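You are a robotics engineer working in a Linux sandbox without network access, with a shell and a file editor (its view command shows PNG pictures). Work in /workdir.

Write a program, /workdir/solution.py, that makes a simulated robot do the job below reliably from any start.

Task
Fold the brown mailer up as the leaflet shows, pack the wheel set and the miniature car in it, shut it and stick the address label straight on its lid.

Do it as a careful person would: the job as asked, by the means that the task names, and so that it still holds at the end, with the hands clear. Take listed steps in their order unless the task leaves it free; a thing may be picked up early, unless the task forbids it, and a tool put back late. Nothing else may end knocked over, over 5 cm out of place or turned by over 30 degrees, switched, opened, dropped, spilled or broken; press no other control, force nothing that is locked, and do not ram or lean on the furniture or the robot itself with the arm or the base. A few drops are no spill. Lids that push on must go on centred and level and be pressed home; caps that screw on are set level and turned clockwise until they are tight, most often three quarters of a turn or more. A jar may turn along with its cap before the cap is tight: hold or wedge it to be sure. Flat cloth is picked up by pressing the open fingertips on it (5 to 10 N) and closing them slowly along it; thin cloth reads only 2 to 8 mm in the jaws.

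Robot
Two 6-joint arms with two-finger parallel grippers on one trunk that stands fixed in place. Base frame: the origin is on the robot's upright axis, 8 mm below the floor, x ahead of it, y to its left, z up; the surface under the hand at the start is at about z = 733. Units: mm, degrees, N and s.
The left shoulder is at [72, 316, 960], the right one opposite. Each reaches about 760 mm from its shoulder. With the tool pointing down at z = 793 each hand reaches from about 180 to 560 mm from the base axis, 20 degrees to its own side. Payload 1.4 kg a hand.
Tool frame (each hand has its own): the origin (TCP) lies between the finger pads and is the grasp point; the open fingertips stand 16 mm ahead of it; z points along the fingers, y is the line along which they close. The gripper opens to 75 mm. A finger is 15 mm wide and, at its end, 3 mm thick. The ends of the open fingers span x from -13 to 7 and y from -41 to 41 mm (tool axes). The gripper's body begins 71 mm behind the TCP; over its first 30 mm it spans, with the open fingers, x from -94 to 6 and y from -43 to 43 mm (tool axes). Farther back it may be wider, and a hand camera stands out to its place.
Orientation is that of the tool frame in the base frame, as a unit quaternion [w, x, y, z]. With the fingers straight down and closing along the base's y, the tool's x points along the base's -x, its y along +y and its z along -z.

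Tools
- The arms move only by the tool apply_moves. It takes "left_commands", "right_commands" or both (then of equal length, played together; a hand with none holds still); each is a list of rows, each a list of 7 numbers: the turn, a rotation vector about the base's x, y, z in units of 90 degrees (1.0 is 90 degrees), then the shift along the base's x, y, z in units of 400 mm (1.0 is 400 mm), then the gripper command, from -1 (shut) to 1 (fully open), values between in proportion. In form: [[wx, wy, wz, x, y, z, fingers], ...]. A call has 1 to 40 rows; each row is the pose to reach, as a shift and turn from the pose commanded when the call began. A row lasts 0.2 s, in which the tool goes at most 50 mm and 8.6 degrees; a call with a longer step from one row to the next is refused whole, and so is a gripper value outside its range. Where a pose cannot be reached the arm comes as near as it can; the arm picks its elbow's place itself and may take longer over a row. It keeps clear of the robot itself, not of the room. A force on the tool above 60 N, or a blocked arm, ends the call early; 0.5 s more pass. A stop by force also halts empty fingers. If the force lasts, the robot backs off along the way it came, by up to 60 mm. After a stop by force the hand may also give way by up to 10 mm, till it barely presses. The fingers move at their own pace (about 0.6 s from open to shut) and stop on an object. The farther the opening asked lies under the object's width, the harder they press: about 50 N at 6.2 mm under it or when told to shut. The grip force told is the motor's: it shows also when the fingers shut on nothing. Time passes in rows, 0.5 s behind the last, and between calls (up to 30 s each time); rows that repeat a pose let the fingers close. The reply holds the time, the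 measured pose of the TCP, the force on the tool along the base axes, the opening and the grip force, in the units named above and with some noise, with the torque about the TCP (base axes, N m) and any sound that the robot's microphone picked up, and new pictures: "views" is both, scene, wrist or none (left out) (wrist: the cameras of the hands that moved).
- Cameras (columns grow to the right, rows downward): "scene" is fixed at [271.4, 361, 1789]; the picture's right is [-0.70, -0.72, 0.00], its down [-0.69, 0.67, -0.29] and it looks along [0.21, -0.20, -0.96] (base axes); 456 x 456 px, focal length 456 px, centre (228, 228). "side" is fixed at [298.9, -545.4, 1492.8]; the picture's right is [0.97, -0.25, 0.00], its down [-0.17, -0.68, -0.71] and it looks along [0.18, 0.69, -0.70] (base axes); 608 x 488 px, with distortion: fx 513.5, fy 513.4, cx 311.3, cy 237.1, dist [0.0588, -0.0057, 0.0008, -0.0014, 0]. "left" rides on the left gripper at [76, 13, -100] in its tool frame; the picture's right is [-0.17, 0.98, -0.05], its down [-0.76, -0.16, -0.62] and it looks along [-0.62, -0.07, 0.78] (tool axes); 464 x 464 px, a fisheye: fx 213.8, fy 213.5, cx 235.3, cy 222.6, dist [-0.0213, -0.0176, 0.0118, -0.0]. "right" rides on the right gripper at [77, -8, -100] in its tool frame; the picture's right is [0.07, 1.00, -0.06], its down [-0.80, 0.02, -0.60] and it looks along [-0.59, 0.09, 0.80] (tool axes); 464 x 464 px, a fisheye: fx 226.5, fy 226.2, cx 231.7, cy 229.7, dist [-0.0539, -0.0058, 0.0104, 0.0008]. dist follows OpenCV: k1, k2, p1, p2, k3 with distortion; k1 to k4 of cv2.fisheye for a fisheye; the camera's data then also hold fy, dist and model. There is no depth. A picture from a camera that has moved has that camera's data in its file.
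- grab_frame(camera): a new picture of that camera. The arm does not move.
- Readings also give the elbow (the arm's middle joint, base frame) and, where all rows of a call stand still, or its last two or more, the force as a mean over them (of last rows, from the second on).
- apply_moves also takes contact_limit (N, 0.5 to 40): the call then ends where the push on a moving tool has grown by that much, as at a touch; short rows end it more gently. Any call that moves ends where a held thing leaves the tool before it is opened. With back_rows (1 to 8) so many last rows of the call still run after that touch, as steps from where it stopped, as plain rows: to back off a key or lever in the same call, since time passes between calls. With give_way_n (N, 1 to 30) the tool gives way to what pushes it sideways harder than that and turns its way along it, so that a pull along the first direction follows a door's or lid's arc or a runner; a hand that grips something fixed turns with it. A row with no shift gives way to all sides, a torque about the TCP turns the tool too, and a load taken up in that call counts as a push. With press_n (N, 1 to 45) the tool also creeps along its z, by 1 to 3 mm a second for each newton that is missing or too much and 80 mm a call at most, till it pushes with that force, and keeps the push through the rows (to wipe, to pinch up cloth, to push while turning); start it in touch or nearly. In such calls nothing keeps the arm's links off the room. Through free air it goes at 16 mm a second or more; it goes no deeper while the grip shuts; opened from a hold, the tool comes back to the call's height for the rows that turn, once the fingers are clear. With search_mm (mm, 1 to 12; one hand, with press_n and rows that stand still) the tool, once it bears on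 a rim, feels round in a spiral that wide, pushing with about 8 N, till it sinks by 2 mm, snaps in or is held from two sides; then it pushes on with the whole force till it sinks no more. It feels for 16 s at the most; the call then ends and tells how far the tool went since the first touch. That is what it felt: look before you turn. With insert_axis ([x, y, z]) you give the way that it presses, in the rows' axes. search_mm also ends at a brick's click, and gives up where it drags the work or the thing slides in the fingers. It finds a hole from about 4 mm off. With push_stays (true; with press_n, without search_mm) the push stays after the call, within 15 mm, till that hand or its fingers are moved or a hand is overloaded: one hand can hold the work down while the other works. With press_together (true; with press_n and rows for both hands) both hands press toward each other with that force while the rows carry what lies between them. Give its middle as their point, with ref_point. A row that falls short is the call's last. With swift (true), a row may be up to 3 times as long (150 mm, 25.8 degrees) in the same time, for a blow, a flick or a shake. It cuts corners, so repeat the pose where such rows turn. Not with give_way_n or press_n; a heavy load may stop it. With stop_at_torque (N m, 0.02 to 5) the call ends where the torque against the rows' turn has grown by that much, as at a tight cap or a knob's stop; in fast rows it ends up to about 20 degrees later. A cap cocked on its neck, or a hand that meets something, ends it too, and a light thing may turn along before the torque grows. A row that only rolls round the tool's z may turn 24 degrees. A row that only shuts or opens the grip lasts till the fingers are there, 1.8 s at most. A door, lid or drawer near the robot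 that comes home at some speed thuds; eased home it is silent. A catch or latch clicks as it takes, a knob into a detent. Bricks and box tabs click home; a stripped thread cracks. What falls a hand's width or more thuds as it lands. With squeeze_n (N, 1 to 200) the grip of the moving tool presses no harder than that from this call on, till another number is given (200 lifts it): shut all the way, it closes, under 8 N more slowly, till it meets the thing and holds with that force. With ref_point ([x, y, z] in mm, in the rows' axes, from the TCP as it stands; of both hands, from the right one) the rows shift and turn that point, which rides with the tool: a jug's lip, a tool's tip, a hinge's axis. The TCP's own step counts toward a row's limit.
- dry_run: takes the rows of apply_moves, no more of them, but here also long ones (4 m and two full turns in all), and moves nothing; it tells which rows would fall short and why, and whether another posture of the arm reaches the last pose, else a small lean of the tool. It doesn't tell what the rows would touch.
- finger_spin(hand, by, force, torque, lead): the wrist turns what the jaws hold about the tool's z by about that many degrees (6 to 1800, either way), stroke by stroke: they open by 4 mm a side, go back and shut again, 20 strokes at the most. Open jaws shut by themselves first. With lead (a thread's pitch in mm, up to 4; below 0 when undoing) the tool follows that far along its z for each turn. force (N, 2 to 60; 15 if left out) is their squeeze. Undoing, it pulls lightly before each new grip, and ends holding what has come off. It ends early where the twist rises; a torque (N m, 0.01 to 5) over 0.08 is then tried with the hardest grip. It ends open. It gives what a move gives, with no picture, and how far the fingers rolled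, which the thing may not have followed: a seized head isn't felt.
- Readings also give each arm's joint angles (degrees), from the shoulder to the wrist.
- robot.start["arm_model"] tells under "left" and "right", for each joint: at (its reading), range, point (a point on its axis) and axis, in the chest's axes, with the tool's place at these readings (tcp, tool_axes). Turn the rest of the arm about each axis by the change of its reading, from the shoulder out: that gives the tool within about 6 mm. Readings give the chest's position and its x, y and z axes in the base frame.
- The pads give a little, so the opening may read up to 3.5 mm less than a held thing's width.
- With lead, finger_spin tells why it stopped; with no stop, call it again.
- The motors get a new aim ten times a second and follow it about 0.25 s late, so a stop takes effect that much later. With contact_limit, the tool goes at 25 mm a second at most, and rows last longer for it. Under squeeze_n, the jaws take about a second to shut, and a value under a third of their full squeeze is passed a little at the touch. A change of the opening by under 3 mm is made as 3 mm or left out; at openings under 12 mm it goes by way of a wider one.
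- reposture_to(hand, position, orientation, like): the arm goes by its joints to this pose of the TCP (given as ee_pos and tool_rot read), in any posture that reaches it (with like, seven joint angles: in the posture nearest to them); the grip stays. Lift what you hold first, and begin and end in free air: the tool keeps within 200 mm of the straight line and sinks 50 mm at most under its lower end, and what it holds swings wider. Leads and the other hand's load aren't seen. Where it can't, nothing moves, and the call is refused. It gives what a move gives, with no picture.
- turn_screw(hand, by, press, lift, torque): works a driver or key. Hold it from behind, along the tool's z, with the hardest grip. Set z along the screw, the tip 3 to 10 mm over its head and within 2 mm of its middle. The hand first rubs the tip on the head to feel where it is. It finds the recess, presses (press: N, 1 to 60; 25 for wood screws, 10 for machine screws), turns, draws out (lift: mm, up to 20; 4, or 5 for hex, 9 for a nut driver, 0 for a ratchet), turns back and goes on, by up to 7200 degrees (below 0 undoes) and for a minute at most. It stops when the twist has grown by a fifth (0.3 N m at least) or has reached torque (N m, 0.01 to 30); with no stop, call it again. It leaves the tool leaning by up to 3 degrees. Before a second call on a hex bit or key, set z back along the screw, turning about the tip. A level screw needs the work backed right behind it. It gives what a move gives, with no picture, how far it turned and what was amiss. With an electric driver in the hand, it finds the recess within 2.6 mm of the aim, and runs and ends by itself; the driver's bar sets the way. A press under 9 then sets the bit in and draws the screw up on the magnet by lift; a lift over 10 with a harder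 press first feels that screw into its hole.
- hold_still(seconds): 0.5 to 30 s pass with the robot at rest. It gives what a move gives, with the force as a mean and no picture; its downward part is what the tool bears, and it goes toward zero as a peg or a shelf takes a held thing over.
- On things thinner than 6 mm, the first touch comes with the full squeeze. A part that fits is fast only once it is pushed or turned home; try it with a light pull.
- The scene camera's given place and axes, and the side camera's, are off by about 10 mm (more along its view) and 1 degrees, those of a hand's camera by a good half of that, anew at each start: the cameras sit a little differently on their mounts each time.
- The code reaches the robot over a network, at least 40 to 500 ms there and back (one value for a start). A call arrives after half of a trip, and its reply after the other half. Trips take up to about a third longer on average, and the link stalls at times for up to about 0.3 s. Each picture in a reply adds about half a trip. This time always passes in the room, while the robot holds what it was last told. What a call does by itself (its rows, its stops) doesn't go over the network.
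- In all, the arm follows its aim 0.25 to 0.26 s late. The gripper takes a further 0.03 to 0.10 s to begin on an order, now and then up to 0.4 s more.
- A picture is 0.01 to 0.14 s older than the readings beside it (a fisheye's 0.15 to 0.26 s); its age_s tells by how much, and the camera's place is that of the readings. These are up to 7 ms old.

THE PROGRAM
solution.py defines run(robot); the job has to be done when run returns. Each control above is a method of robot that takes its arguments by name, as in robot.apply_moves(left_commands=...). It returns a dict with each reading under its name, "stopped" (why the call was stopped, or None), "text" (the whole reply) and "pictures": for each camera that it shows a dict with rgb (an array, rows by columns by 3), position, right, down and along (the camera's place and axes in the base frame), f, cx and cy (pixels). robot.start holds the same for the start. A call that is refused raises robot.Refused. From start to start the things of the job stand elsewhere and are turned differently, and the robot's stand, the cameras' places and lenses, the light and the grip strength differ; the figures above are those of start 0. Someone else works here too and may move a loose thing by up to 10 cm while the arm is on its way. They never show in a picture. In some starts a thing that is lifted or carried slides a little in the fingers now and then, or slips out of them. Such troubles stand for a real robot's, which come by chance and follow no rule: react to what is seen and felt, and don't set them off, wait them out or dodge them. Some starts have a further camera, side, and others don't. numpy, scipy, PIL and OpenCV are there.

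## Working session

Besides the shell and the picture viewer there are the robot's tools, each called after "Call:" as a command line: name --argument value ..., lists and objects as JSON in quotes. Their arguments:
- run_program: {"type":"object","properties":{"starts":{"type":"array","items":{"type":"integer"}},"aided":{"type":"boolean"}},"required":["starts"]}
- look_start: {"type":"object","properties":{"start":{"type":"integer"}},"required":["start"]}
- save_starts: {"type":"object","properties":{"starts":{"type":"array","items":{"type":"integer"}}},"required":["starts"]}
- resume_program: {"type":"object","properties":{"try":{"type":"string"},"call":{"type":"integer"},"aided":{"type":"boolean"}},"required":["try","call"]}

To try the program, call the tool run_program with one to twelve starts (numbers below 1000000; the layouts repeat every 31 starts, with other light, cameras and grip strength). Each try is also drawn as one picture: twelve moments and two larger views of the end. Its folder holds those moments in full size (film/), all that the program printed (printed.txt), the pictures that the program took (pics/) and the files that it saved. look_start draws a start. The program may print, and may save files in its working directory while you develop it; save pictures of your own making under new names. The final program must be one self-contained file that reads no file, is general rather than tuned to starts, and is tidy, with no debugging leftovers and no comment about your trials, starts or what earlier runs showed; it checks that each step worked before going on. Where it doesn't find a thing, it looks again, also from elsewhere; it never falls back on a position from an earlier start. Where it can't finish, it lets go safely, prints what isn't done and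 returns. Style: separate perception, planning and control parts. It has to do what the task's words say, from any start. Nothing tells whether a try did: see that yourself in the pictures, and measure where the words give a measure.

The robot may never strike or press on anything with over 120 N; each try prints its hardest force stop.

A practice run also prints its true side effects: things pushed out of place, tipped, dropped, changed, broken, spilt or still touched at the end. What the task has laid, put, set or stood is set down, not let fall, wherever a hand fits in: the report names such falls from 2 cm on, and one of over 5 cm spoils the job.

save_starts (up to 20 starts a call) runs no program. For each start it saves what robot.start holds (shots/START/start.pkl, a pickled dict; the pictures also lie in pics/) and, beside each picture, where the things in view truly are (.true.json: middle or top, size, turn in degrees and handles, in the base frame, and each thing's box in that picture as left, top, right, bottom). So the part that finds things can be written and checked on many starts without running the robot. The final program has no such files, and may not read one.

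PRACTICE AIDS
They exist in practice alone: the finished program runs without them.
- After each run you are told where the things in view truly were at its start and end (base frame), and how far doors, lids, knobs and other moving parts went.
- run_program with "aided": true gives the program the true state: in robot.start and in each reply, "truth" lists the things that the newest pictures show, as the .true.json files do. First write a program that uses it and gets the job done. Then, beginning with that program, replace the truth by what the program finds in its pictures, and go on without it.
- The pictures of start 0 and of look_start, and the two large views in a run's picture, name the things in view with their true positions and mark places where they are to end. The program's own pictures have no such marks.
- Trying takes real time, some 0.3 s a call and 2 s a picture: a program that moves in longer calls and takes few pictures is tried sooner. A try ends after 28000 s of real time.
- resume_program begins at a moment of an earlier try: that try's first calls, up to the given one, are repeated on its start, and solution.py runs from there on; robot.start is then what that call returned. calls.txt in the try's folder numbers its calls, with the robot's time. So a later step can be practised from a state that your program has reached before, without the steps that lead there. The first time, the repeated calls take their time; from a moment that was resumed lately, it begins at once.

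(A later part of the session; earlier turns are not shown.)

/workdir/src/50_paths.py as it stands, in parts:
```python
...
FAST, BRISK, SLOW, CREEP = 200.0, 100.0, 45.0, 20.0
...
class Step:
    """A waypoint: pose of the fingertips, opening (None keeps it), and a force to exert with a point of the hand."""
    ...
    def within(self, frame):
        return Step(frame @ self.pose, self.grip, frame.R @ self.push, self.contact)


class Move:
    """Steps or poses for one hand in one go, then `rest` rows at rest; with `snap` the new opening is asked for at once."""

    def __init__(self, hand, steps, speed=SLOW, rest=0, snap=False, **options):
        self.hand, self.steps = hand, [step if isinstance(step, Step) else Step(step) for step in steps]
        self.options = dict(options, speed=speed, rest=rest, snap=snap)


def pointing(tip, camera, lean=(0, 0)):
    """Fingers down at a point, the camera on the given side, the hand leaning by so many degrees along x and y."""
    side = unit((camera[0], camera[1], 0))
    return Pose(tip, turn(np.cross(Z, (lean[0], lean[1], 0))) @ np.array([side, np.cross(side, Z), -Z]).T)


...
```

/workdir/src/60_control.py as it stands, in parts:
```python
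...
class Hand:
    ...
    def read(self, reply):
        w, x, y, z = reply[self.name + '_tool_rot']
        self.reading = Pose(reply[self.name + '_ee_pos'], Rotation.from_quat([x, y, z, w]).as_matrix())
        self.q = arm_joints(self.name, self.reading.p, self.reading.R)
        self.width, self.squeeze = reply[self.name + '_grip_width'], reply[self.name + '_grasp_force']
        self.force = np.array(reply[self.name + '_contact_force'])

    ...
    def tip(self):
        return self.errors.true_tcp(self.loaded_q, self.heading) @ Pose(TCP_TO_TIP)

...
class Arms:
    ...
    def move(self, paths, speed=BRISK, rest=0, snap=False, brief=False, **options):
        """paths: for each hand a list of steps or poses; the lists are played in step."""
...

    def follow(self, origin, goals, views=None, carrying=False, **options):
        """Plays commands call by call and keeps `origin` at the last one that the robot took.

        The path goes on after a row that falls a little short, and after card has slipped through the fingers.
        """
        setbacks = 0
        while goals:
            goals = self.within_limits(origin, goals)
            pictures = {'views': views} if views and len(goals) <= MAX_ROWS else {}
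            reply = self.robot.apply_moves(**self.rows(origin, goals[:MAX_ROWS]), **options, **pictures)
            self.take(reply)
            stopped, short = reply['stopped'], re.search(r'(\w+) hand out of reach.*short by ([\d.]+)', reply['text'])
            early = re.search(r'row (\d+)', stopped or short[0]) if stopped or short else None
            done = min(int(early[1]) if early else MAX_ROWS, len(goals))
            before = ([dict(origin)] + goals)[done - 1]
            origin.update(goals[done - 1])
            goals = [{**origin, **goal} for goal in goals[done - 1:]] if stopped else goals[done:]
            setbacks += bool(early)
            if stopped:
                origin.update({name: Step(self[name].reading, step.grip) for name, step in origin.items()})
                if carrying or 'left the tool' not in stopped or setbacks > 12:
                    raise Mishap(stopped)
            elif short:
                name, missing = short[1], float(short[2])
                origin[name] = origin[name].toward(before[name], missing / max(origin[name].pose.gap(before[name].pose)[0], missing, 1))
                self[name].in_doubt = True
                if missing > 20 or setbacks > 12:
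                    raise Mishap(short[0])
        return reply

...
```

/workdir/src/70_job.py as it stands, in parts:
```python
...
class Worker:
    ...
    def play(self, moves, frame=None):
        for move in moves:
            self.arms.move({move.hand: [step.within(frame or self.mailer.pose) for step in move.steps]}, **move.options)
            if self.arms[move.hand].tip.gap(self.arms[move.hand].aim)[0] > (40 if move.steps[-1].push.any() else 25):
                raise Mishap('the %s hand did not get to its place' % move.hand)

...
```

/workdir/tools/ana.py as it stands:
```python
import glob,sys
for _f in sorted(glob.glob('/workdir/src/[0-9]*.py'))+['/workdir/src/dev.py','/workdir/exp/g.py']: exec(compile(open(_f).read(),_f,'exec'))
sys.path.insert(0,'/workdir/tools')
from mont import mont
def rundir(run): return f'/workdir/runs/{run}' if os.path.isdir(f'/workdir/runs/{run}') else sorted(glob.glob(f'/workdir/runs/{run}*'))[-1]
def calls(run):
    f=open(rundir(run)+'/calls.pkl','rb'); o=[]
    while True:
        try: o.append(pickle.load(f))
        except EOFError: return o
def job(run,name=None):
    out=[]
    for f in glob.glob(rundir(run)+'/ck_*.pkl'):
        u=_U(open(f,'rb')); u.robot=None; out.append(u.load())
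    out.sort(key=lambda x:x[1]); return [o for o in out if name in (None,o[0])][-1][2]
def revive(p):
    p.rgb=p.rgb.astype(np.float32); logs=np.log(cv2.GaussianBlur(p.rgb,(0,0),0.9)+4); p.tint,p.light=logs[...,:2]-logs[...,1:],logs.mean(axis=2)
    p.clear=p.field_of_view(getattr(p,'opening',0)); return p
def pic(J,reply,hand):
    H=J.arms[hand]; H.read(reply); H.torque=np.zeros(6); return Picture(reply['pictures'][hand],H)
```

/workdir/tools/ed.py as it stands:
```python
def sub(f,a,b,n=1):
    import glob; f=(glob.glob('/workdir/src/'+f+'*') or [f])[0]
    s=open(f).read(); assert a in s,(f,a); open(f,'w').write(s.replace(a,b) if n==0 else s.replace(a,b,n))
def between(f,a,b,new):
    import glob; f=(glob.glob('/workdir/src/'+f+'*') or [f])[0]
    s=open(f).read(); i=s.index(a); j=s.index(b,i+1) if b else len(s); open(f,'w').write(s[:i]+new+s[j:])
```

```bash
cd /workdir && sed -n 330,640p src/70_job.py
```

```text
        self.calibrate(WORKING_VIEWS, 210)

    def stroke(self, cage, route):
        """The fingertips feel for the table and then barely press on it, so that they slide freely."""
        def both(speed, *stops, **options):
            paths = {hand: [cage.step(hand, pose, felt[hand] + w, *more) for pose, w, *more in stops] for hand in HANDS}
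            return self.arms.move(paths, speed, **options)

        def feel():
            return {hand: np.clip(self.arms[hand].tip.p[2] - self.table_height, -8, 6) for hand in HANDS}

        def strayed(pose):
            return np.any(self.mailer.pose.gap(pose) > vec(25, 12))

        self.inspect(HANDS, BALANCE_POINT)
        if strayed(route[0]):
            return
        pose, felt = self.mailer.pose, dict.fromkeys(HANDS, 0.0)
        both(FAST, (pose, 100, 10), (pose, 30, 10))
        both(SLOW, (pose, 0, 10), (pose, -4, 10, 3), rest=2)
        felt = feel()
        both(CREEP, (pose, -4, 10), (pose, -4, 0), rest=1)
        for start in range(1, len(route), 5):
            poses, felt = route[start:start + 5], feel()
            reply, pose = both(SLOW, *[(pose, -4, 0) for pose in poses], rest=2, views='wrist'), poses[-1]
            fit = self.fit([self.picture(hand, reply) for hand in HANDS], Mailer(pose), {})
            self.mailer = fit.mailer if fit.good else Mailer(pose)
            if strayed(pose) or not fit.good:
                break
        both(SLOW, (pose, 2, 3), (pose, 20, 5))
        both(FAST, (pose, 120, 10))

    def prise_up(self, hand, panel, name, target, hold=None):
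        for _ in self.tries('the %s could not be bent up' % name, 4):
            if self.mailer.angles.get(name, 0) > 8:
                return
            with self.guarded():
                if hold:
                    self.take_hold(hold)
                self.inspect([hand], target)
                self.play(prise(hand, panel))
            self.inspect([hand], target, {name: 16}, spread=16)

    def prise_edges(self):
        for hand, panel, target in ((LEFT, 'flap', (0, 150, 0)), (RIGHT, 'front', (0, -40, 0))):
            self.retire(OTHER[hand])
            self.prise_up(hand, panel, panel, target)

    def fold_back_wall(self):
        self.play([beside_long_wall(LEFT)])
        for attempt in self.tries('the back wall does not stay up', 4):
            with self.guarded():
                if self.mailer.angles.get('back', 0) < 55:
                    self.take_hold(HOLD_FOR_LID)
                    self.inspect([LEFT], (0, 150, 0))
                    self.play(take_flap())
                    if self.arms[LEFT].width < CARD / 4:
                        raise Mishap('the fingers missed the flap')
                    self.play(swing_lid())
                    self.release_hold(12)
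                self.take_hold(HOLD_FOR_BACK_WALL)
                self.play(set_back_wall(1 + 0.3 * attempt))
                self.release_hold()
            angle = self.inspect(HANDS, (0, 50, 40), {'back': 88, 'lid': 0, 'flap': -10, 'left back ear': -25, 'right back ear': -25})['back']
            self.play([beside_long_wall(LEFT)])
            if angle > 85 - attempt:
                return

    def fold_front_wall(self):
        self.play([beside_long_wall(RIGHT)])
        for attempt in self.tries('the front wall does not stay up', 4):
            with self.guarded():
                self.take_hold(HOLD_FOR_FRONT_WALL)
                self.play(set_front_wall(1 + 0.3 * attempt))
            if self.inspect([RIGHT], (0, -110, 20), {'front': 88, 'left front ear': -25, 'right front ear': -25})['front'] > 85 - attempt:
                return

    def bring_to(self, station, lenience=1.0):
        """Slides the box by its front wall; tells whether that was needed."""
        goal = self.stations[station]
        for attempt in self.tries('the mailer could not be moved into place', 5):
            if self.is_at(station, lenience + attempt / 3):
                return attempt > 0
            with self.guarded():
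                self.release_hold()
                self.retire(RIGHT)
                if self.mailer.angles.get('flap', 0) > 30:
                    self.play([beside_end(LEFT)])
                self.take_hold(GRIP_FOR_TURNING)
                held = GRIP_FOR_TURNING[-1].steps[-1]
                self.arms.move({LEFT: [held.within(pose) for pose in plan_turn(self.mailer, goal, self.table)]}, BRISK, rest=1)
                self.mailer = Mailer(goal, self.mailer.angles)
                self.release_hold()
            self.inspect(HANDS, (0, 0, 30))

    def fold_ears(self, hand, hold):
        target = (60 * END[hand], 0, 20)
        self.prise_up(hand, 'inner', hand + ' inner', (100 * END[hand], 0, 10), hold)
        for _ in self.tries('the %s ears do not stay in' % hand):
            loose = [wall for wall in ('back', 'front') if self.mailer.angles['%s %s ear' % (hand, wall)] < 60]
            if not loose:
                return
            self.bring_to(hand, 3)
            with self.guarded():
                self.take_hold(hold)
                for wall in loose:
                    self.play(fold_ear(hand, wall))
            self.inspect([hand], target, {'%s %s ear' % (hand, wall): 95 for wall in loose}, spread=10)

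    def fold_left_ears(self):
        self.bring_to(LEFT)
        self.play([beside_end(LEFT)])
        self.fold_ears(LEFT, HOLD_FOR_EARS)
        self.take_hold(HOLD_FOR_EARS)
        self.play(draw_walls_in(LEFT) + [beside_end(LEFT)])

    def roll_left_wall(self):
        self.lock_end_wall(LEFT, HOLD_FOR_ROLLING)

    def fold_right_ears(self):
        self.bring_to(RIGHT)
        self.release_hold()
        self.play([beside_end(RIGHT)])
        self.fold_ears(RIGHT, HOLD_BY_LEFT_WALL)

    def roll_right_wall(self):
        self.lock_end_wall(RIGHT, HOLD_BY_LEFT_WALL)

    def lock_end_wall(self, hand, hold):
        panels = [hand + ' ' + panel for panel in ('outer', 'top', 'inner')]
        for _ in self.tries('the %s end wall does not lock' % hand, 4):
            if self.mailer.angles.get(panels[0], 0) > 80:
                return
            self.bring_to(hand, 3)
            self.arms.sounds = ''
            with self.guarded():
                self.take_hold(hold)
                self.inspect([hand], (100 * END[hand], 0, 10))
                self.play(roll_end_wall(hand, lying=self.mailer.angles.get(panels[0], 0) < 25))
                self.press_tabs_home(hand)
                self.play(leave_end_wall(hand))
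            if 'click' in self.arms.sounds:
                self.mailer = self.mailer.folded(dict.fromkeys(held_by_tabs(hand), 89.5))
                self.inspect([hand], (70 * END[hand], 0, 20))
            else:
                self.inspect([hand], (100 * END[hand], 0, 20), dict(zip(panels, (52, 36, 68))), 20)

    def press_tabs_home(self, hand):
        for force in (42, 46, 50, 50):
            self.play(squeeze_end_wall(hand))
            for up in range(2, 15, 2):
                if self.arms[hand].width > 10.2:
                    self.play(ease_end_wall(hand, up))
            if self.arms[hand].squeeze > 14:
                self.play(loosen_on_end_wall(hand))
            self.play(press_end_wall(hand, force) + square_end_wall(hand))
            if 'click' in self.arms.sounds:
                return

    def pack(self):
        self.release_hold()
        self.bring_to('packing')
        self.retire(RIGHT)
        for _ in self.tries('the goods could not be packed', 8):
            self.inspect([LEFT], (-20, 0, 20))
            if self.bring_to('packing', 3):
                self.retire(RIGHT)
            picture, = self.look({LEFT: self.mailer.pose @ pointing((55, -15, 135), -X, (-10, -12))})
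            seen = {name: find_inside(name, picture, self.palettes[LEFT], self.mailer) for name in PACKING_PLACES}
            outside = [name for name, u in seen.items() if u is None]
            self.play([beside_end(LEFT)])
            if not outside:
                return
            self.goods = {name: self.goods[name] for name in outside if name in self.goods}
            usual = PACKING_PLACES[outside[0]]
            self.pack_good(outside[0], -usual if any(u and u * usual > 0 for u in seen.values()) else usual)

    def pack_good(self, name, u):
        grasp, box = self.pick_up(name), self.mailer.pose
        if not grasp.fits_box:
            return self.park(name, grasp, self.swept())
        inside = packing_pose(u, grasp)
        with self.guarded():
            self.carry(grasp, [box @ pose for pose in way_into_box(box.inverse() @ grasp.pose, inside)], box @ inside)

    def crease_lid(self):
        """Bends the tuck flap and the wings about square to the upright lid."""
        bent = {'lid': 0, 'flap': int(self.mailer.angles['flap'])}
        for _ in self.tries('the flap and the wings do not stay bent', 8):
            angles = self.inspect(HANDS, (0, 0, 60), bent)
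            slack = [hand for hand in HANDS if angles.get(hand + ' wing', 0) < 80]
            if angles['flap'] < 45:
                hand, moves, bent = LEFT, crease_flap(self.mailer.lid_lean, angles['flap']), {'lid': 0, 'flap': 65}
            elif slack:
                hand, moves, bent = slack[0], crease_wing(slack[0]), {'lid': 0, slack[0] + ' wing': 92}
            else:
                return
            self.bring_to('packing', 3)
            with self.guarded():
                self.play([beside_end(hand), beside_end(OTHER[hand])])
                self.take_hold(HOLD_BY_FRONT_WALL[OTHER[hand]])
                self.play(moves)
                self.release_hold()

    def shut(self):
        """A lid that is ajar is pressed down again; one that has sprung half open is raised and tucked in anew."""
        for attempt in self.tries('the lid does not stay shut', 5):
            with self.guarded():
                if 25 < self.mailer.lid_lean < 70:
                    self.work_on_lid(raise_lid(self.mailer.lid_lean, self.mailer.angles['flap']))
                    self.crease_lid()
                if self.mailer.lid_lean < 70:
                    self.bring_to('closing')
                    self.work_on_lid(tuck_flap_in(self.mailer.lid_lean, self.mailer.angles['flap']) + press_lid())
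                else:
                    self.work_on_lid([Move(LEFT, [Step(Pose((-15, -35, 130), OVER_LID), 56)], FAST)] + press_lid())
                self.play(leave_lid())
            self.inspect(HANDS, (0, 0, 40), {'lid': 90, 'flap': 90})
            if self.mailer.lid_lean > 87 - 3 * attempt:
                return

    def work_on_lid(self, moves):
        self.play([beside_end(hand) for hand in HANDS])
        self.take_hold(HOLD_BY_RIGHT_RIM)
        self.play(moves)
        self.release_hold(130)

    def stick_label(self):
        """Holds the label square over the lid, lays it down and pins its far end."""
        for attempt in self.tries('the label could not be taken from the feeder', 4):
            feeder_empty = (attempt or not self.pinch) and not self.peel_label()
            self.inspect([LEFT], (0, 0, 40))
            self.play(BESIDE_LABEL)
            if self.square_label(self.mailer.pose @ LABEL_PLACE) or feeder_empty:
                break
        self.play(self.pinch.lay() + PIN_LABEL, self.mailer.pose @ LABEL_PLACE)

    def peel_label(self):
        """Takes the label from the feeder, with a last look from close by; tells whether it was still there."""
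        self.retire(LEFT)
        label = self.locate_label()
        if label:
            pinch = plan_pinch(self.arms[RIGHT].errors, label, [self.mailer.pose @ LABEL_PLACE])
            hover, *moves = pinch.peel()
            self.play([hover], label)
            seen, share = fit_label(self.picture(RIGHT), label)
            self.play(moves, seen if share > 0.6 else label)
            self.pinch = pinch
        elif not self.pinch:
            raise Failure('there is no label on the feeder')
        return bool(label)

    def square_label(self, place):
        """Tells whether the label is in the fingers."""
        for attempt in range(4):
            self.play(self.pinch.show(), place)
            seen = self.sight_label(self.pinch.shown)
            if not seen:
                return attempt > 0
            if self.pinch.correct(seen) < 1:
                break
        return True

    def smooth_label(self):
        place, pinch, self.pinch = self.mailer.pose @ LABEL_PLACE, self.pinch, None
        self.play(pinch.leave() if pinch else [], place)
        self.let_go(LEFT)
        self.retire(RIGHT)
        self.play(SMOOTH_LABEL, place)
        seen = self.sight_label(Pose())
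        if not seen or abs(seen.yaw) > 4:
            raise Failure('the label does not lie straight on the lid')

    STEPS = {survey: 'finding the things', slide_blank: 'laying the flat mailer out', prise_edges: 'lifting its edges',
             fold_back_wall: 'the back wall', fold_front_wall: 'the front wall', fold_left_ears: 'the left ears',
             roll_left_wall: 'the left end wall', fold_right_ears: 'the right ears', roll_right_wall: 'the right end wall',
             pack: 'packing the goods', crease_lid: 'bending the flap and the wings', shut: 'shutting the lid',
             stick_label: 'sticking the label on', smooth_label: 'smoothing the label down straight'}

    def do(self, step):
        for _ in self.tries('the arms were stopped again and again'):
            with self.guarded():
                return step(self)


def run(robot):
    job = Job(robot)
    undone = dict(Job.STEPS)
    try:
        for step in Job.STEPS:
            job.do(step)
            del undone[step]
    except Failure as failure:
        print('Stopped: %s. Not done: %s.' % (failure, ', '.join(undone.values())))
    job.come_clear()
```

```bash
cd /workdir && cat src/56_stations.py src/54_goods.py
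```

```text
# =====================================================================================================
# Planning: where on the table each part of the work is done, and how the flat blank gets there
# =====================================================================================================

FLAT_OUTLINE = np.vstack(Mailer(Pose()).rims())
WALLS_UP = {'front': 90, 'back': 90}
BALANCE_POINT = vec(0, 55, 0)
BEHIND_THE_LID = level_grid(Pose((0, 150, 0)), 110, 100, 20).reshape(-1, 3)


class Workload:
    """What a series of moves asks of the mailer's place: reach, free room, and table under it."""

    LANES = vec(-100, -20, 60, 140, 220)

    def __init__(self, moves, shapes, x, y, yaw):
        self.usual = level_pose(x, y, USUAL_TABLE_HEIGHT, yaw)
        self.tcps = [{hand: self.poses(hand, moves, level_pose(x, lane, USUAL_TABLE_HEIGHT, yaw)) for hand in HANDS} for lane in self.LANES]
        steps = [step for move in moves for step in move.steps]
        hull = np.vstack([step.pose @ np.vstack([gripper_hull(step.grip or 0), CAMERA_HULL]) for step in steps]
                         + [rim for angles in shapes for rim in Mailer(Pose(), angles).rims()])
        self.hull = 10 * np.unique(np.round(hull / 10), axis=0)
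        self.feet = np.array([step.pose @ (0, side * (step.grip or 0) / 2, 0) for step in steps for side in (-1, 1)
                              if step.pose.p[2] < 10 and step.push[2] < -1] + [(u, v, 0) for u in (-70, 70) for v in (-50, 50)])

    @staticmethod
    def poses(hand, moves, place):
        """Where the TCP will be, and where it has to be sent for the soft arm to give each push."""
        def led(step):
            q = arm_joints(hand, step.pose @ -TCP_TO_TIP, step.pose.R)
            torques = push_torques(hand, q, step.pose @ step.contact, step.push)
            return place.inverse() @ arm_chain(hand, q + torques * (JOINT_GIVE + 1 / JOINT_STIFFNESS))[0]

        steps = [step for move in moves if move.hand == hand and move.options['speed'] < FAST for step in move.steps]
        tcps = [step.pose @ Pose(-TCP_TO_TIP) for step in steps] + [led(step.within(place)) for step in steps if step.push.any()]
        return np.array([tcp.p for tcp in tcps]), np.array([tcp.R for tcp in tcps])

    def cost(self, pose, table):
        tcps = self.tcps[np.argmin(np.abs(self.LANES - pose.p[1]))]
        left = np.vstack([reserves(hand, pose @ p, pose.R @ R) for hand, (p, R) in tcps.items()])
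        short = np.maximum(7 - left.min(axis=1), 0)
        distance, angle = self.usual.gap(pose)
        lacks = (21 - table.clearance(pose @ self.hull).min(), 20 - table.margin(pose @ self.feet).min(), 8 - 3 * left[:, -1].min())
        return 0.3 * short.max() + 3 * short.mean() + toll(lacks) + (distance / 80) ** 2 + (angle / 12) ** 2


def toll(lacks):
    return sum(np.maximum(lack / 5, 0) ** 2 for lack in lacks)


def workloads(pinch):
    rolled = {hand: dict.fromkeys(held_by_tabs(hand), 90) for hand in HANDS}

    def end_wall(hand):
        return (prise(hand, 'inner') + fold_ear(hand, 'back') + fold_ear(hand, 'front') + roll_end_wall(hand, True)
                + square_end_wall(hand) + press_end_wall(hand, 44))

    walls = (prise(LEFT, 'flap') + prise(RIGHT, 'front') + HOLD_FOR_LID + take_flap() + swing_lid() + set_back_wall(1)
             + HOLD_FOR_FRONT_WALL + set_front_wall(1) + GRIP_FOR_TURNING)
    packing = [packing_pose(u, Grasp(Block(Pose(), (75, 50, 20)), 0, PACKING_LEAN)) for u in PACKING_PLACES.values()]
    packing = ([Move(LEFT, packing)] + crease_flap(0, 0)
               + [move for hand in HANDS for move in HOLD_BY_FRONT_WALL[hand] + crease_wing(hand)])
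    label = [Move(move.hand, [step.within(LABEL_PLACE) for step in move.steps]) for move in pinch.lay() + PIN_LABEL + pinch.leave()[:2]]
    box = {**rolled[LEFT], **rolled[RIGHT]}
    return {'long walls': Workload(walls, [{}], 400, 0, CROSSWISE),
            LEFT: Workload(GRIP_FOR_TURNING + HOLD_FOR_EARS + HOLD_FOR_ROLLING + end_wall(LEFT) + draw_walls_in(LEFT), [WALLS_UP], 420, 0, FACING),
            RIGHT: Workload(HOLD_BY_LEFT_WALL + end_wall(RIGHT), [rolled[LEFT]], 420, 20, FACING),
            'packing': Workload(packing, [box], 420, 20, FACING),
            'closing': Workload(GRIP_FOR_TURNING + HOLD_BY_RIGHT_RIM + tuck_flap_in(0, 65) + press_lid() + label, [box], 440, 20, FACING)}


def plan_stations(loads, table):
    """A pose of the mailer for each workload; one that follows another keeps its pose unless a shift pays."""
    places = list(product(range(380, 511, 10), range(-120, 221, 20), range(-20, 31, 10)))
    poses = {name: [level_pose(x, y, table.pose.p[2], load.usual.yaw + skew) for x, y, skew in places] for name, load in loads.items()}
    costs = {name: np.array([load.cost(pose, table) for pose in poses[name]]) for name, load in loads.items()}
    first, *later = loads
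    groupings = [np.split(np.array(later, object), 1 + np.flatnonzero(shifts)) for shifts in product((0, 1), repeat=len(later) - 1)]
    best = min(groupings, key=lambda groups: sum(3 + sum(costs[name] for name in group).min() for group in groups))
    return {name: poses[name][np.argmin(sum(costs[member] for member in group))] for group in [[first]] + best for name in group}


class Cage:
    """Two facing nooks of the flat blank; with a fingertip in each, it has to follow the hands."""

    def __init__(self, left, right, risk):
        self.nooks, self.risk = {LEFT: left, RIGHT: right}, risk

    @staticmethod
    def stance(hand, tips):
        """For fingertips at these places: the way to the shoulder, the camera's side, and the lean toward the shoulder.

        The hand leans no more than its reach asks for, since a fingertip that is pushed ahead digs into the table.
        """
        homeward = (arm_foot(hand) - tips) * (1, 1, 0)
        return unit(homeward), SIDE[hand] * np.cross(unit(homeward), Z), np.interp(np.linalg.norm(homeward, axis=-1), [480, 680], [-10, 40])

    def step(self, hand, blank, w, gap=1.0, down=0.0):
        """The fingertip's edge stays level where the hand leans, or it would ride up onto the card."""
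        nook = self.nooks[hand]
        homeward, outward, lean = self.stance(hand, blank @ nook)
        axes = pointing(Z, outward, lean * homeward).R
        tip = nook + np.sign(nook) * (gap + np.abs(blank.R.T @ axes) @ (7, 2.4, 0)) + w * Z
        return Step(Pose(blank @ tip, axes), 0, -down * Z)

    def tolls(self, placed, table):
        """By how much the hands lack reach, room or table under them, for each pose of the blank."""
        lacks, arms = [], []
        for hand, nook in self.nooks.items():
            tips = placed(nook + 12 * np.sign(nook))
            homeward, _, lean = self.stance(hand, tips)
            reach = np.linalg.norm((tips - arm_foot(hand))[..., :2], axis=-1)
            lacks += [(reach - 560) / 20, reach - 640, 240 - reach, 245 - tips[..., 0], 24 - table.margin(tips), 35 - table.clearance(tips)]
            lacks += [15 - table.clearance(tips + (1.2 * lean[..., None] + side) * homeward) for side in (-66, 66)]
            arms.append([tips + share * (arm_foot(hand) - tips) * (1, 1, 0) for share in (0, 0.2, 0.4)])
        lacks.append((235 - np.min([np.linalg.norm(left - right, axis=-1) for left, right in product(*arms)], axis=0)) / 2)
        return self.risk + toll(lacks)


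def cages():
    ear_and_wall, ear_and_wing, wing_and_flap = vec(135, HALF_DEPTH, 0), vec(102, 115, 0), vec(WING_HINGE, 210, 0)
    return [Cage(*(nook * (end, 1, 1), ear_and_wall * (-end, -1, 1))[::order], risk)
            for nook, risk in ((ear_and_wall, 0), (wing_and_flap, 1), (ear_and_wing, 1)) for end in (-1, 1) for order in (1, -1)]


def plan_strokes(start, goal, table):
    """Cages, each with a stretch of poses, that slide the flat blank to its goal past the feeder and without tipping it."""
    new_grip, all_cages = 12.0, cages()
    dx, dy, turned = np.meshgrid(np.arange(-200, 241, 20), np.arange(-320, 341, 20), np.arange(0, 360, 6), indexing='ij')
    x, y, yaw = goal.p[0] + dx, goal.p[1] + dy, goal.yaw + turned

    def placed(point):
        spots = x + 1j * y + np.exp(1j * np.radians(yaw)) * complex(*point[:2])
        return np.stack([spots.real, spots.imag, np.full(x.shape, start.p[2])], axis=-1)

    room = np.min([table.clearance(placed(point)) for point in FLAT_OUTLINE if np.hypot(*point[:2]) > 110], axis=0)
    tolls = 1 + np.hypot(dx, dy) / 300 + toll([20 - room, 60 - table.margin(placed(BALANCE_POINT))])
    tolls = np.array([tolls + cage.tolls(placed, table) for cage in all_cages])
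    there = (dx == 0) & (dy == 0) & (turned == 0)
    to_go = np.where(there, tolls, np.inf)
    for _ in range(90):
        to_go = np.minimum(to_go, tolls + minimum_filter(np.minimum(to_go, to_go.min(axis=0) + tolls + new_grip), (1, 3, 3, 3),
                                                         mode=3 * ['nearest'] + ['wrap']))
    cell = np.unravel_index(np.argmin(np.hypot(x - start.p[0], y - start.p[1]) + np.abs(wrap(yaw - start.yaw))), x.shape)
    strokes, pose = [], start
    while not there[cell]:
        cage, poses = np.argmin([costs[cell] for costs in to_go]), [pose]
        onward = np.minimum(to_go[cage], to_go.min(axis=0) + tolls[cage] + new_grip)
        while onward[cell] == to_go[cage][cell] and not there[cell]:
            near = np.ravel_multi_index(np.add(cell, list(product((0, -1, 1), repeat=3))).T, x.shape, ('clip', 'clip', 'wrap'))
            cell = np.unravel_index(near[np.argmin(onward.flat[near])], x.shape)
            pose = level_pose(x[cell], y[cell], start.p[2], yaw[cell])
            poses.append(pose)
        strokes.append((all_cages[cage], poses))
    return strokes


def plan_turn(mailer, goal, table):
    """Poses that lead the box to a goal, by a detour if that keeps its flaps off the feeder and the leaflet."""
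    outline = np.vstack(Mailer(Pose(), mailer.angles).rims())

    def route(bulge, turned):
        via = Pose(mailer.pose.toward(goal, 0.5).p + bulge, mailer.pose.toward(goal, turned).R)
        return [start.toward(end, share) for start, end in ((mailer.pose, via), (via, goal)) for share in np.arange(1, 9) / 8]

    def cost(bulge, turned):
        lacks = [(30 - table.clearance(pose @ outline).min(), 70 - table.margin(pose.p), 370 - pose.p[0]) for pose in route(bulge, turned)]
        return toll(np.ravel(lacks)) + np.linalg.norm(bulge) / 20 + 4 * abs(turned - 0.5)

    detours = [(vec(x, y, 0), turned) for x in range(-60, 41, 20) for y in range(-90, 151, 30) for turned in (0.25, 0.5, 0.75, 1)]
    return route(*min(detours, key=lambda detour: cost(*detour)))


def plan_parking(arm, good, others, swept, table, grasp=None):
    """The nearest free place where a good can be set down and taken up again, with its length toward the left shoulder."""
    spots = level_grid(level_pose(450, 300, table.pose.p[2], 0), 250, 450, 10).reshape(-1, 3)
    homeward = (arm_foot(LEFT) - spots) * (1, 1, 0)
    reach, along = np.linalg.norm(homeward, axis=1), unit(homeward)
    outline = spots + [x * along + y * np.cross(Z, along) for x, y in list(product((-1, 0, 1), repeat=2)) * good.size[:2] / 2]
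    room = np.min([*swept.query(outline[..., :2])[0] - 20, *table.margin(outline) - 15, table.clearance(spots) - 70, 610 - reach, reach - 290]
                  + [other.distance(spots) - 80 for other in others], axis=0)
    order = np.argsort(0.03 * np.linalg.norm(spots - good.pose.p, axis=1) - np.minimum(room, 15))
    places = (level_pose(*spots[index], bearing(along[index])) for index in order)
    holds = [option.hold for option in (grasp, Grasp(good, 0, PACKING_LEAN)) if option]
    return Block(next(place for place in places if min(arm.reserves(place @ hold).min() for hold in holds) > JOINT_RESERVE + 2), good.size)


# =====================================================================================================
# Planning: the goods and the label
# =====================================================================================================

PACKING_LEAN, GRASP_HEIGHT = 30.0, 7.0
PACKING_PLACES = {WHEEL_SET: 24.0, CAR: -34.0}


class Grasp:
    """The left fingers across a good, leaning along it toward the camera's side."""

    def __init__(self, good, yaw, lean, roll=0.0, off_centre=0.0):
        self.lean, self.opening = lean, min(OPEN, good.size[1] + 28)
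        self.fits_box = lean >= PACKING_LEAN and not off_centre
        tip = pointing((off_centre - 3, 0, GRASP_HEIGHT + abs(sin(roll)) * self.opening / 3), X, (lean, 0))
        self.hold = Pose(tip.p, turn(roll * X) @ tip.R)
        self.pose = level_pose(*good.pose.p, yaw) @ self.hold


def plan_grasp(arm, good, others, reserve):
    """The squarest grasp that the arm reaches with room for the fingers, one that fits into the box first; or None."""
    options = [(abs(lean - PACKING_LEAN) + 100 * (lean < PACKING_LEAN) + abs(skew) + 2 * abs(roll) + 9 * abs(off_centre),
                good.pose.yaw + flip + skew, lean, roll, off_centre) for lean, flip, skew, roll, off_centre
               in product((0, 10, 20, 30, 36, 42, 48), (0, 180), (0, -8, 8, -16, 16), (0, -5, 5, -10, 10), (0, -22, 22))]
    for _, *option in sorted(options):
        grasp = Grasp(good, *option)
        if all(arm.reserves(grasp.pose.shifted(w * Z)).min() > reserve for w in (0, 50)):
            for grasp.opening in (grasp.opening, good.size[1] + 14):
                if all(other.distance(grasp.pose @ gripper_hull(grasp.opening)).min() > 2 for other in others):
                    return grasp
    return None


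def straddle_good(grasp):
    return [Move(LEFT, [Step(grasp.pose.shifted(60 * Z), grasp.opening)], FAST), Move(LEFT, [grasp.pose], BRISK, rest=1)]


def grip_good(grasp):
    return [Move(LEFT, [Step(grasp.pose, 0)], rest=5, squeeze_n=20)]


def lower_good(path, goal):
    return [Move(LEFT, path, BRISK, carrying=True), Move(LEFT, [goal.shifted(2 * Z)], rest=1, carrying=True),
            Move(LEFT, [Step(goal, 0, -3 * Z)], rest=1)]


def leave_good(pose, width):
    eased = pose.shifted(2 * Z)
    return [Move(LEFT, [eased], rest=2), Move(LEFT, [Step(eased, min(OPEN, width + 12))], rest=3, snap=True, squeeze_n=FULL_SQUEEZE),
            Move(LEFT, [pose.shifted(20 * Z)], CREEP), Move(LEFT, [pose.shifted(85 * Z)], BRISK)]


def packing_pose(u, grasp):
    return level_pose(u, 1.3 * (grasp.lean - PACKING_LEAN) - 4, CARD, -90) @ grasp.hold


def way_into_box(start, inside):
    """In the box's frame: from before the box over its front wall, from elsewhere round its left end and over the end wall."""
    u, v, _ = start.p
    if u > -170 and v < 0:
        out, over = [(u, v, 100)], [(u / 2, -80, 100)]
    else:
        out, over = [(min(u, -230), v, 40)] if v > 0 else [], [(-210, -10, 60), (-160, -15, 92)]
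    over += [(inside.p[0], -15, 92), inside.p + 45 * Z]
    return [start.shifted(33 * Z), *[Pose(point, start.R) for point in out], *[Pose(point, inside.R) for point in over]]


def rake(good):
    """Draws a good that can't be grasped toward the left shoulder, or pushes it off if it lies too near."""
    homeward = (arm_foot(LEFT) - good.pose.p) * (1, 1, 0)
    way, lean = (unit(homeward), 50) if np.linalg.norm(homeward) > 400 else (-unit(homeward), 20)
    behind = np.max((good.pose.p - good.footprint()) @ way)
    tip = pointing(good.pose.p - (behind + 24) * way + 6 * Z, np.cross(homeward, Z), lean * way)
    return [Move(LEFT, [Step(tip.shifted(45 * Z), 0)], FAST), Move(LEFT, [tip, tip.shifted(110 * way)]),
            Move(LEFT, [tip.shifted(100 * way + 60 * Z)], BRISK)]


LABEL_PLACE = Pose((0, 0, 63))
PINCH_POINT = vec(0, -27, 0)
LABEL_VIEWS = [pointing((-76 * cos(side), 9 - 76 * sin(side), w), (cos(side), sin(side))) for w in (170, 200, 235) for side in (-50, -90, -20)]
BESIDE_LABEL = [Move(LEFT, [Step(pointing((-230, 60, 190), (1, -1)), 0)], FAST)]


class Pinch:
    """The right fingers on the label's free end: the camera on one side, the hand swung aside in the plane of the jaws.

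    Its moves are given in the frame of the label as it lies flat, on the feeder or on the lid.
    """

    def __init__(self, side, swing, tilt):
        self.tilt, self.lowest = tilt, 12 + 0.3 * max(side * swing, 0)
        self.awkwardness = abs(swing) / 3 + tilt / 2 - 2 * side
        self.hold = pointing(PINCH_POINT, side * X, (0, -90)) @ Pose(R=turn(side * swing * Y))

    @staticmethod
    def label_at(v, w, tilt):
        return Pose((0, v, w), turn(-tilt * X)) @ Pose(-PINCH_POINT)

    def at(self, v, w, tilt, grip=0.0):
        """The lower fingertip at this place."""
        return Step(self.label_at(v, w, tilt) @ self.hold.shifted(grip / 2 * Z), grip)

    def peel(self):
        """The lower finger comes up from under the overhang, so that the label bends and isn't pushed end on."""
        under = 4 + 12 * sin(self.tilt) / cos(self.tilt)
        wide = (under + 9) / cos(self.tilt)
        return [Move(RIGHT, [self.at(-38, 40, self.tilt, wide)], FAST, rest=4), Move(RIGHT, [self.at(-46, 5, self.tilt, wide)], BRISK),
                Move(RIGHT, [self.at(v, -under, self.tilt, wide) for v in (-44, -28)], rest=1),
                Move(RIGHT, [self.at(-16 - 10 * cos(self.tilt), 10 * sin(self.tilt), self.tilt)], CREEP, rest=4, squeeze_n=FULL_SQUEEZE),
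                Move(RIGHT, [self.at(-28, 55, self.tilt)], CREEP), Move(RIGHT, [self.at(-28, 95, self.tilt)])]

    def show(self):
        return [Move(RIGHT, [self.at(-15, 62, 32)], BRISK, rest=4)]

    def lay(self):
        path = [self.at(PINCH_POINT[1] + w ** 2 / 120, w, 27 + w / 8) for w in np.linspace(42, self.lowest, 4)]
        return [Move(RIGHT, path, rest=1)]

    def leave(self):
        path = [self.at(PINCH_POINT[1] + self.lowest ** 2 / 120 - back, self.lowest, 28, 8) for back in (0, 24)]
        return [Move(RIGHT, path[:1], rest=3), Move(RIGHT, path[1:], CREEP), Move(RIGHT, [path[1].pose.shifted((130, 10, 50))], BRISK)]

    def correct(self, seen):
        """Takes in where the label is seen while it is shown; gives how far it sat askew in the fingers."""
        aside, ahead, *_, skew = difference(self.shown, seen)
        self.hold = level_pose(aside, ahead, 0, skew).inverse() @ self.hold
        return abs(skew)

    shown = label_at(-15, 62, 36)


def plan_pinch(arm, label, places):
    """The squarest pinch that the arm reaches on the feeder and at one of the places where the label may have to go."""
    def lack(moves, frame):
        return max(JOINT_RESERVE + 2 - min(arm.reserves(frame @ step.pose).min() for move in moves for step in move.steps), 0)

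    def cost(pinch):
        return pinch.awkwardness + 5 * (lack(pinch.peel()[1:-1], label) + min(lack(pinch.lay() + pinch.leave()[:2], place) for place in places))

    return min((Pinch(*values) for values in product((1, -1), range(-60, 61, 10), (32, 40, 48, 55))), key=cost)


def press_label(u, v, lean):
    def at(w, force=0.0):
        return Step(pointing((u, v, w), NEAR_SIDE, (lean, 0)), 0, -force * Z)

    return [Move(LEFT, [at(18)], BRISK), Move(LEFT, [at(0), at(0, 8)], rest=2), Move(LEFT, [at(0), at(18)], BRISK)]


PIN_LABEL = press_label(0, 28, -25)[:2]
SMOOTH_LABEL = [move for u, v in ((0, 33), (0, 20), (0, 7), (0, -7), (0, -20), (0, -33), (20, -33), (20, 0), (20, 33), (-20, 33), (-20, 0), (-20, -33))
                for move in press_label(u, v, -15)]
```

```bash
cd /workdir && cat tools/ed.py && cat src/dev.py && cat tools/tc.py && cat o.sh && ls runs | tail -8
```

```text
def sub(f,a,b,n=1):
    import glob; f=(glob.glob('/workdir/src/'+f+'*') or [f])[0]
    s=open(f).read(); assert a in s,(f,a); open(f,'w').write(s.replace(a,b) if n==0 else s.replace(a,b,n))
def between(f,a,b,new):
    import glob; f=(glob.glob('/workdir/src/'+f+'*') or [f])[0]
    s=open(f).read(); i=s.index(a); j=s.index(b,i+1) if b else len(s); open(f,'w').write(s[:i]+new+s[j:])

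# ---- practice harness -------------------------------------------------------------------------------
import pickle, os, sys, time, io, contextlib, traceback
np.set_printoptions(precision=1, suppress=True, linewidth=220)
SHORT={'back wall':'B','front wall':'F','lid':'lid','tuck flap':'flap'}
for _n,_s in (('left','l'),('right','r')):
    SHORT.update({_n+' back ear':_s+'be',_n+' front ear':_s+'fe',_n+' outer wall':_s+'O',_n+' wall top':_s+'T',_n+' inner wall':_s+'I',_n+' lid wing':_s+'W'})
def truth_of(reply):
    T={t['name']:t for t in reply.get('truth',[])}
    ang={SHORT[n[13:]]:t['now'] for n,t in T.items() if 'now' in t and n[13:] in SHORT}
    return T,ang
def truth_line(reply):
    T,ang=truth_of(reply); m=T.get('brown mailer')
    return ('box %s %.0f t%d '%([int(x) for x in m['centre']],m['yaw'],m.get('tilt',0)) if m else '')+' '.join('%s=%.0f'%(k,ang[k]) for k in SHORT.values() if abs(ang.get(k,0))>=1)
class Tap:
    def __init__(s,robot):
        s._r=robot; s.said=''; s.when=0; s.start=robot.start; s.Refused=robot.Refused; s.n=0; s.last=s.moved=robot.start; s.nmoved=0; s.f=open('calls.pkl','wb'); pickle.dump(('start',{},robot.start),s.f)
    def __getattr__(s,name):
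        def call(**kw):
            r=getattr(s._r,name)(**kw); s.n+=1; s.last=r
            if 'left_ee_pos' in r: s.moved=r; s.nmoved=s.n
            pickle.dump((name,kw,r),s.f); s.f.flush()
            extra=[l for l in r['text'].split('\n') if not l.startswith(('t:','left_','right_','chest','left joints allow','right joints allow','taken','stops so far'))]
            if extra and name!='dry_run' and not (extra[0][:30]==s.said and s.n<s.when+4): print('#%d'%s.n,re.sub(r', approached as far as the arm can: row \d+|the arm would |; the commanded pose.*','','; '.join(extra))[:120])
            if extra: s.said,s.when=extra[0][:30],s.n
            return r
        return call
def harness(body):
    def run(robot):
        with open('out.txt','w',buffering=1) as f, contextlib.redirect_stdout(f):
            try: body(Tap(robot))
            except Exception: print(*[l.strip()[:150] for l in traceback.format_exc(limit=-3,chain=False).split('\n')[1:] if l.strip(' ~^') and not l.startswith('    ')],sep=' | ')
    return run
def offline(arms,run):
    cal=pickle.load(open('/workdir/cal_off.pkl','rb'))
    for h in HANDS:
        x=cal[(run,h)]; arms[h].errors=ArmErrors(h,np.r_[x[:6]+x[18:24]*[0,1,1,0,0,0],x[12:18],-x[24:30],x[30:33],x[42:44],x[6:12]]); arms[h].take_reading_as_aim()
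def tool(p,x_dir,lean=(0,0,0)):
    x=unit(x_dir); return Pose(p,turn(lean)@np.array([x,np.cross(-Z,x),-Z]).T)
def true_box(reply):
    T,_=truth_of(reply); m=T['brown mailer']; a=[0];b=[m['centre'][0]+1j*m['centre'][1]]
    for k,v in {'back wall':53.5j,'front wall':-53.5j,'left outer wall':-88.3,'right outer wall':88.3}.items():
        t=T.get('brown mailer '+k)
        if t: a.append(v); b.append(t['pivot'][0]+1j*t['pivot'][1])
    a=np.array(a);b=np.array(b); yaw=m['yaw']
    if len(a)>2: yaw+=np.clip(wrap(np.degrees(np.angle(((b-b.mean())*np.conj(a-a.mean())).sum()))-yaw),-.5,.5)*.7
    c=(b-a*np.exp(1j*np.radians(yaw))).mean()
    return level_pose(c.real,c.imag,(m['centre'][2]+sum(m['foot_top_z']))/3,yaw)

import glob
def _key(r): return '%.2f_%.1f_%.1f'%(r['t'],r['left_ee_pos'][0],r['right_ee_pos'][1])
class _P(pickle.Pickler):
    def persistent_id(s,o): return 'robot' if isinstance(o,Tap) else ('cls:'+o.__name__ if isinstance(o,type) and globals().get(o.__name__) is o and o.__module__==Pose.__module__ else None)
class _U(pickle.Unpickler):
    def persistent_load(s,i): return s.robot if i=='robot' else globals()[i[4:]]
def checkpoint(robot,name,state):
    with open('ck_%s.pkl'%_key(robot.moved),'wb') as f: _P(f).dump((name,robot.nmoved,state))
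    print('== checkpoint',name,'call',robot.nmoved,'t=%.0f'%robot.moved['t'])
def restore(robot):
    if robot.start['t']==0: return None,None
    k=np.array(_key(robot.start).split('_'),float); fs=sorted(glob.glob('/workdir/runs/*/ck_*.pkl'))[::-1]
    d=[np.abs((np.array(os.path.basename(f)[3:-4].split('_'),float)-k)).sum() for f in fs]; f=fs[int(np.argmin(d))]
    u=_U(open(f,'rb')); u.robot=robot; name,robot.n,state=u.load(); print('resumed',name,f.split('/')[3],'%.2f'%min(d)); robot.nmoved=robot.n
    return name,state
def aimed(p,along,x_dir):
    z=unit(along); x=unit(np.asarray(x_dir,float)-z*(z@np.asarray(x_dir,float))); return Pose(p,np.array([x,np.cross(z,x),z]).T)
class Lab:
    def __init__(s,robot):
        s.robot=robot; s.arms=Arms(robot); s.box=true_box(robot.last); s.z=s.box.p[2]; offline(s.arms,'004_start18' if s.z>725 else '004_start8')
    def see(s):
        if 'brown mailer' not in truth_of(s.robot.moved)[0]: return
        b=true_box(s.robot.moved); s.box=level_pose(b.p[0],b.p[1],s.z,b.yaw); s.ang=truth_of(s.robot.moved)[1]
    def mv(s,h,P,speed=SLOW,tag=None,**k):
        paths=P if h is None else {h:P}; out={}
        for g,P in paths.items():
            P=[p if isinstance(p,Step) else Step(p) for p in P]; out[g]=[Step(s.box@p.pose,p.grip,s.box.R@p.push,p.contact) for p in P]
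            lean=max(s.arms[g].errors.within_reach(p.pose).gap(p.pose)[1] for p in out[g])
            if lean>3: print('LEAN',g,tag,'%.0f'%lean)
        r=s.arms.move(out,speed,**k)
        if tag: s.show(tag,*paths)
        return r
    def at(s,h): return s.box.inverse()@s.arms[h].aim
    def up(s,h,w,grip=None):
        a=s.at(h); s.mv(h,[a,Step(Pose((a.p[0],a.p[1],w),a.R),grip)],BRISK)
    def show(s,tag,*hs):
        b=s.box; print('#%d'%s.robot.n,tag,*['%s %s e%s F%s w%.0f'%(h[0],(b.inverse()@s.arms[h].tip.p).round().astype(int),(b.R.T@(s.arms[h].tip.p-s.arms[h].aim.p)).round().astype(int),(-b.R.T@s.arms[h].force).round().astype(int),s.arms[h].width) for h in hs],truth_line(s.robot.moved))
def stages(*S):
    @harness
    def run(robot):
        name,lab=restore(robot); lab=lab or Lab(robot); names=[f.__name__ for f in S]
        for f in S[names.index(name)+1 if name in names else 0:]:
            lab.see(); f(lab); checkpoint(robot,f.__name__,lab)
    return run

Step.contact=np.zeros(3)
exec(open('/workdir/tools/ana.py').read())
C=calls(sys.argv[1]); a,b=map(int,sys.argv[2:4]); J=job(os.environ.get("JOB",sys.argv[1])); off=int(os.environ.get('OFF',0)); last=''
for n in range(a,b+1):
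    name,kw,r=C[n-off]
    if 'left_ee_pos' not in r: continue
    T,ang=truth_of(r); box=J.W@true_box(r) if 'brown mailer' in T else box; s=''
    for h in HANDS:
        H=J.arms[h]; H.read(r); H.torque*=0
        if h+'_commands' in kw or os.environ.get('BOTH'): s+=' %s%s F%s w%.0f'%(h[0].upper() if h+'_commands' in kw else h[0],(box.inverse()@H.tip.p).round().astype(int),(-box.R.T@H.force).round().astype(int),H.width)
    t=truth_line(r).split(); print(n,s,*[x for x in t if x not in last]); last=t
#!/bin/bash
cd /workdir; n=${1:-$(ls -d runs/* | tail -1 | cut -c6-8)}; for d in runs/${n}*; do echo; echo "=== $d"; sed -e 's/^== checkpoint \(.*\) call \([0-9]*\).*/[\1 \2]/' -e '/^calibration/d' -e '/^blank/d' -e 's/File "solution.py", line [0-9]*, in //g' -e 's/  */ /g' -e 's/\[ /[/g' -e '/^#[0-9]* hardest press/d' -e 's/\[fold_/[/; s/\[roll_/[/' $d/out.txt | cut -c1-150 | tail -n ${2:-400} | awk '/^\[/{printf "%s",$0; p=1; next} {if(p)print ""; p=0; print}'; done
094_start89
095_start90
096_start63
096_start67
096_start82
096_start84
096_start89
096_start90
```

```bash
cd /workdir && cp -r src src_096 && cat > /tmp/e1.py <<'EOF'
exec(open('/workdir/tools/ed.py').read())
between('50_','class Move:','def pointing','''class Move:
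    """Steps or poses for one hand in one go, then `rest` rows at rest.

    With `snap` the new opening is asked for at once; with `firm` the push is raised where the fingers stay behind.
    """

    def __init__(self, hand, steps, speed=SLOW, rest=0, snap=False, firm=False, **options):
        self.hand, self.steps = hand, [step if isinstance(step, Step) else Step(step) for step in steps]
        self.firm, self.options = firm, dict(options, speed=speed, rest=rest, snap=snap)


''')
sub('70_','''            self.arms.move({move.hand: [step.within(frame or self.mailer.pose) for step in move.steps]}, **move.options)
''','''            steps = [step.within(frame or self.mailer.pose) for step in move.steps]
            if move.firm:
                self.arms.push_through(move.hand, steps)
            else:
                self.arms.move({move.hand: steps}, **move.options)
''')
sub('60_','''    def follow(self, origin''','''    def push_through(self, name, steps):
        """Creases differ in stiffness, so the push is matched to how far the fingers stay behind or run ahead."""
        effort = 1.0
        for step in steps:
            for _ in range(3):
                self.move({name: [Step(step.pose, step.grip, effort * step.push)]}, SLOW)
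                force = max(np.linalg.norm(step.push), 1)
                lag = (step.pose.p - self[name].tip.p) @ step.push / force
                effort = np.clip(effort + 0.2 * lag / force, 0.6, 3)
                if lag < 5:
                    break

    def follow(self, origin''')
sub('56_','[480, 680]','[450, 650]')
EOF
python3 /tmp/e1.py; sed -n 1,200p runs/096_start89/out.txt | tail -32 | cut -c1-170; BOTH=1 python3 tools/tc.py 096_start89 159 175
```

```text
blank [334.7  11.8 736. ] -111 off [-4.3  2.6  4.3] 0.6
table [210.7 455.8 736. ] 0 444.0 feeder [ 466.7 -426.2] -129 stations 390,20,0:1 420,20,-90:0 420,20,-90:2 420,20,-90:2 400,100,-90:3
== checkpoint survey call 20 t=69
 #48 wheel [582. 290.] 180 [78. 48.] err [-6.3  1.2] 2
blank [390.3  18.6 734.2] -1 off [-5.1  2.   1.8] 0.6
== checkpoint slide_blank call 89 t=284
== checkpoint prise_edges call 117 t=347
   #133 r[-10 -46  15] e[ 2 -1 -1] F[-3  0  2] w0 rO=2 moved[-18 -33  -1] t6
   #134 r[-10 -46  11] e[ 2 -1  0] F[ 1  1 -1] w0  moved[0 0 0] t5
   #135 r[-10 -46   3] e[ 2 -1  0] F[  2   2 -29] w0  moved[ 0 -1  1] t0
   #138 l[-20  14  25] e[ -6  10 -24] F[ 0 -6 -7] w0 B=99
== checkpoint fold_back_wall call 158 t=460
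   #165 r[-70 -65  44] e[ -2 -10 -10] F[0 0 3] w0 F=60
   #166 r[ 45 -22  31] e[  1 -11 -12] F[ 1  6 -2] w0 F=67 moved[ 1 23 12] t0
   #167 r[ 45 -14  25] e[ -4 -17 -23] F[  2   7 -12] w0 F=70
 #171 fit 0.69 [2 1 0] rfe=-9(0)
#173 right hand out of reach (row 17: meet the other arm; short by 8.0 mm and 2.0 degrees)
   #175 r[ 45 -22  31] e[  2 -11 -15] F[ 1  4 -1] w0 F=68 moved[-2 22 12] t0
   #176 r[ 45 -14  25] e[ -4 -13 -23] F[  0  10 -18] w0 F=74
 #182 fit 0.70 [2 2 0] lfe=-6(-0)
#184 right hand out of reach (row 16: meet the other arm; short by 9.0 mm and 3.0 degrees)
   #187 r[ 45 -22  31] e[  4 -11 -13] F[5 4 0] w0 F=67 B=84 moved[-4 24 11] t0
   #188 r[ 45 -14  25] e[ -4 -12 -22] F[  1  11 -23] w0 F=75
 #194 fit 0.65 [1 0 0] lfe=-13(-0)
#196 right hand out of reach (row 14: meet the other arm; short by 3.0 mm and 2.0 degrees)
Backing off: right hand out of reach, approached as far as the arm can: row 1 (row 1: the arm would meet the other arm; short by 14.0
 #222 fit 0.76 [3 3 0] lfe=-26(-0)
File "solution.py", line 2417, in do | File "solution.py", line 2205, in fold_front_wall | File "solution.py", line 1863, in tries | <run_path>.Failure: the front wall do
159  l[-30 250 169] F[-1 -1  0] w0 R[ -26 -249  170] F[-3 -1  0] w0 box [406, 6, 733] -7 t0 B=93 F=18 flap=-18 lbe=-37 rbe=-37
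160  L[-48 -17  99] F[ 4 -3  1] w0 r[ -27 -249  169] F[-1  0  0] w0 lO=-2 lT=1 lI=1
161  L[-48  14  52] F[ 0  1 -1] w0 r[ -25 -249  169] F[-2  0  0] w0 -8 B=90
162  L[-48  14  12] F[1 0 0] w0 r[ -24 -249  169] F[-1 -1  0] w0 rbe=-37
163  L[-59  15  -9] F[ -1   1 -39] w0 r[ -23 -250  170] F[-2 -1  0] w0 7, 732] B=89
164  l[-59  15  -9] F[ -1   2 -38] w0 R[ -64 -134   41] F[ 1  0 -2] w0 B=88
165  l[-59  15  -9] F[ -2   0 -40] w0 R[-69 -76  34] F[0 0 3] w0 [405, F=60
166  l[-60  14  -9] F[ -1   1 -40] w0 R[ 35 -62  18] F[ 2  5 -2] w0 [409, 29, 4 F=67
167  l[-60  14  -9] F[ -2   0 -39] w0 R[ 28 -61  -2] F[  3   7 -12] w0 30, F=70
168  l[-60  14  -9] F[ -2   1 -40] w0 R[  27 -102   43] F[-1 -1  1] w0 F=39
169  l[-60  14  -9] F[ -1   0 -42] w0 R[ -84 -263  168] F[-3  0 -1] w0 rbe=-37
170  l[-60  14  -9] F[ -2   1 -41] w0 R[-100 -221  194] F[0 0 0] w0
171  l[-60  14  -9] F[ -1   0 -40] w0 R[ -29 -281  166] F[ 2 -2  1] w0
172  l[-60  14  -9] F[ -1   2 -40] w0 R[ -68 -130   41] F[-2  0  0] w0
173  l[-60  14  -9] F[ -1   0 -42] w0 R[-70 -64  41] F[0 5 1] w0 F=74
174  l[-60  14  -9] F[ -2   1 -43] w0 R[-70 -73  37] F[0 1 1] w0 F=63
175  l[-59  14  -9] F[ -2   2 -39] w0 R[ 39 -60  16] F[ 2  4 -1] w0 [405, 52, 16 F=68
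```

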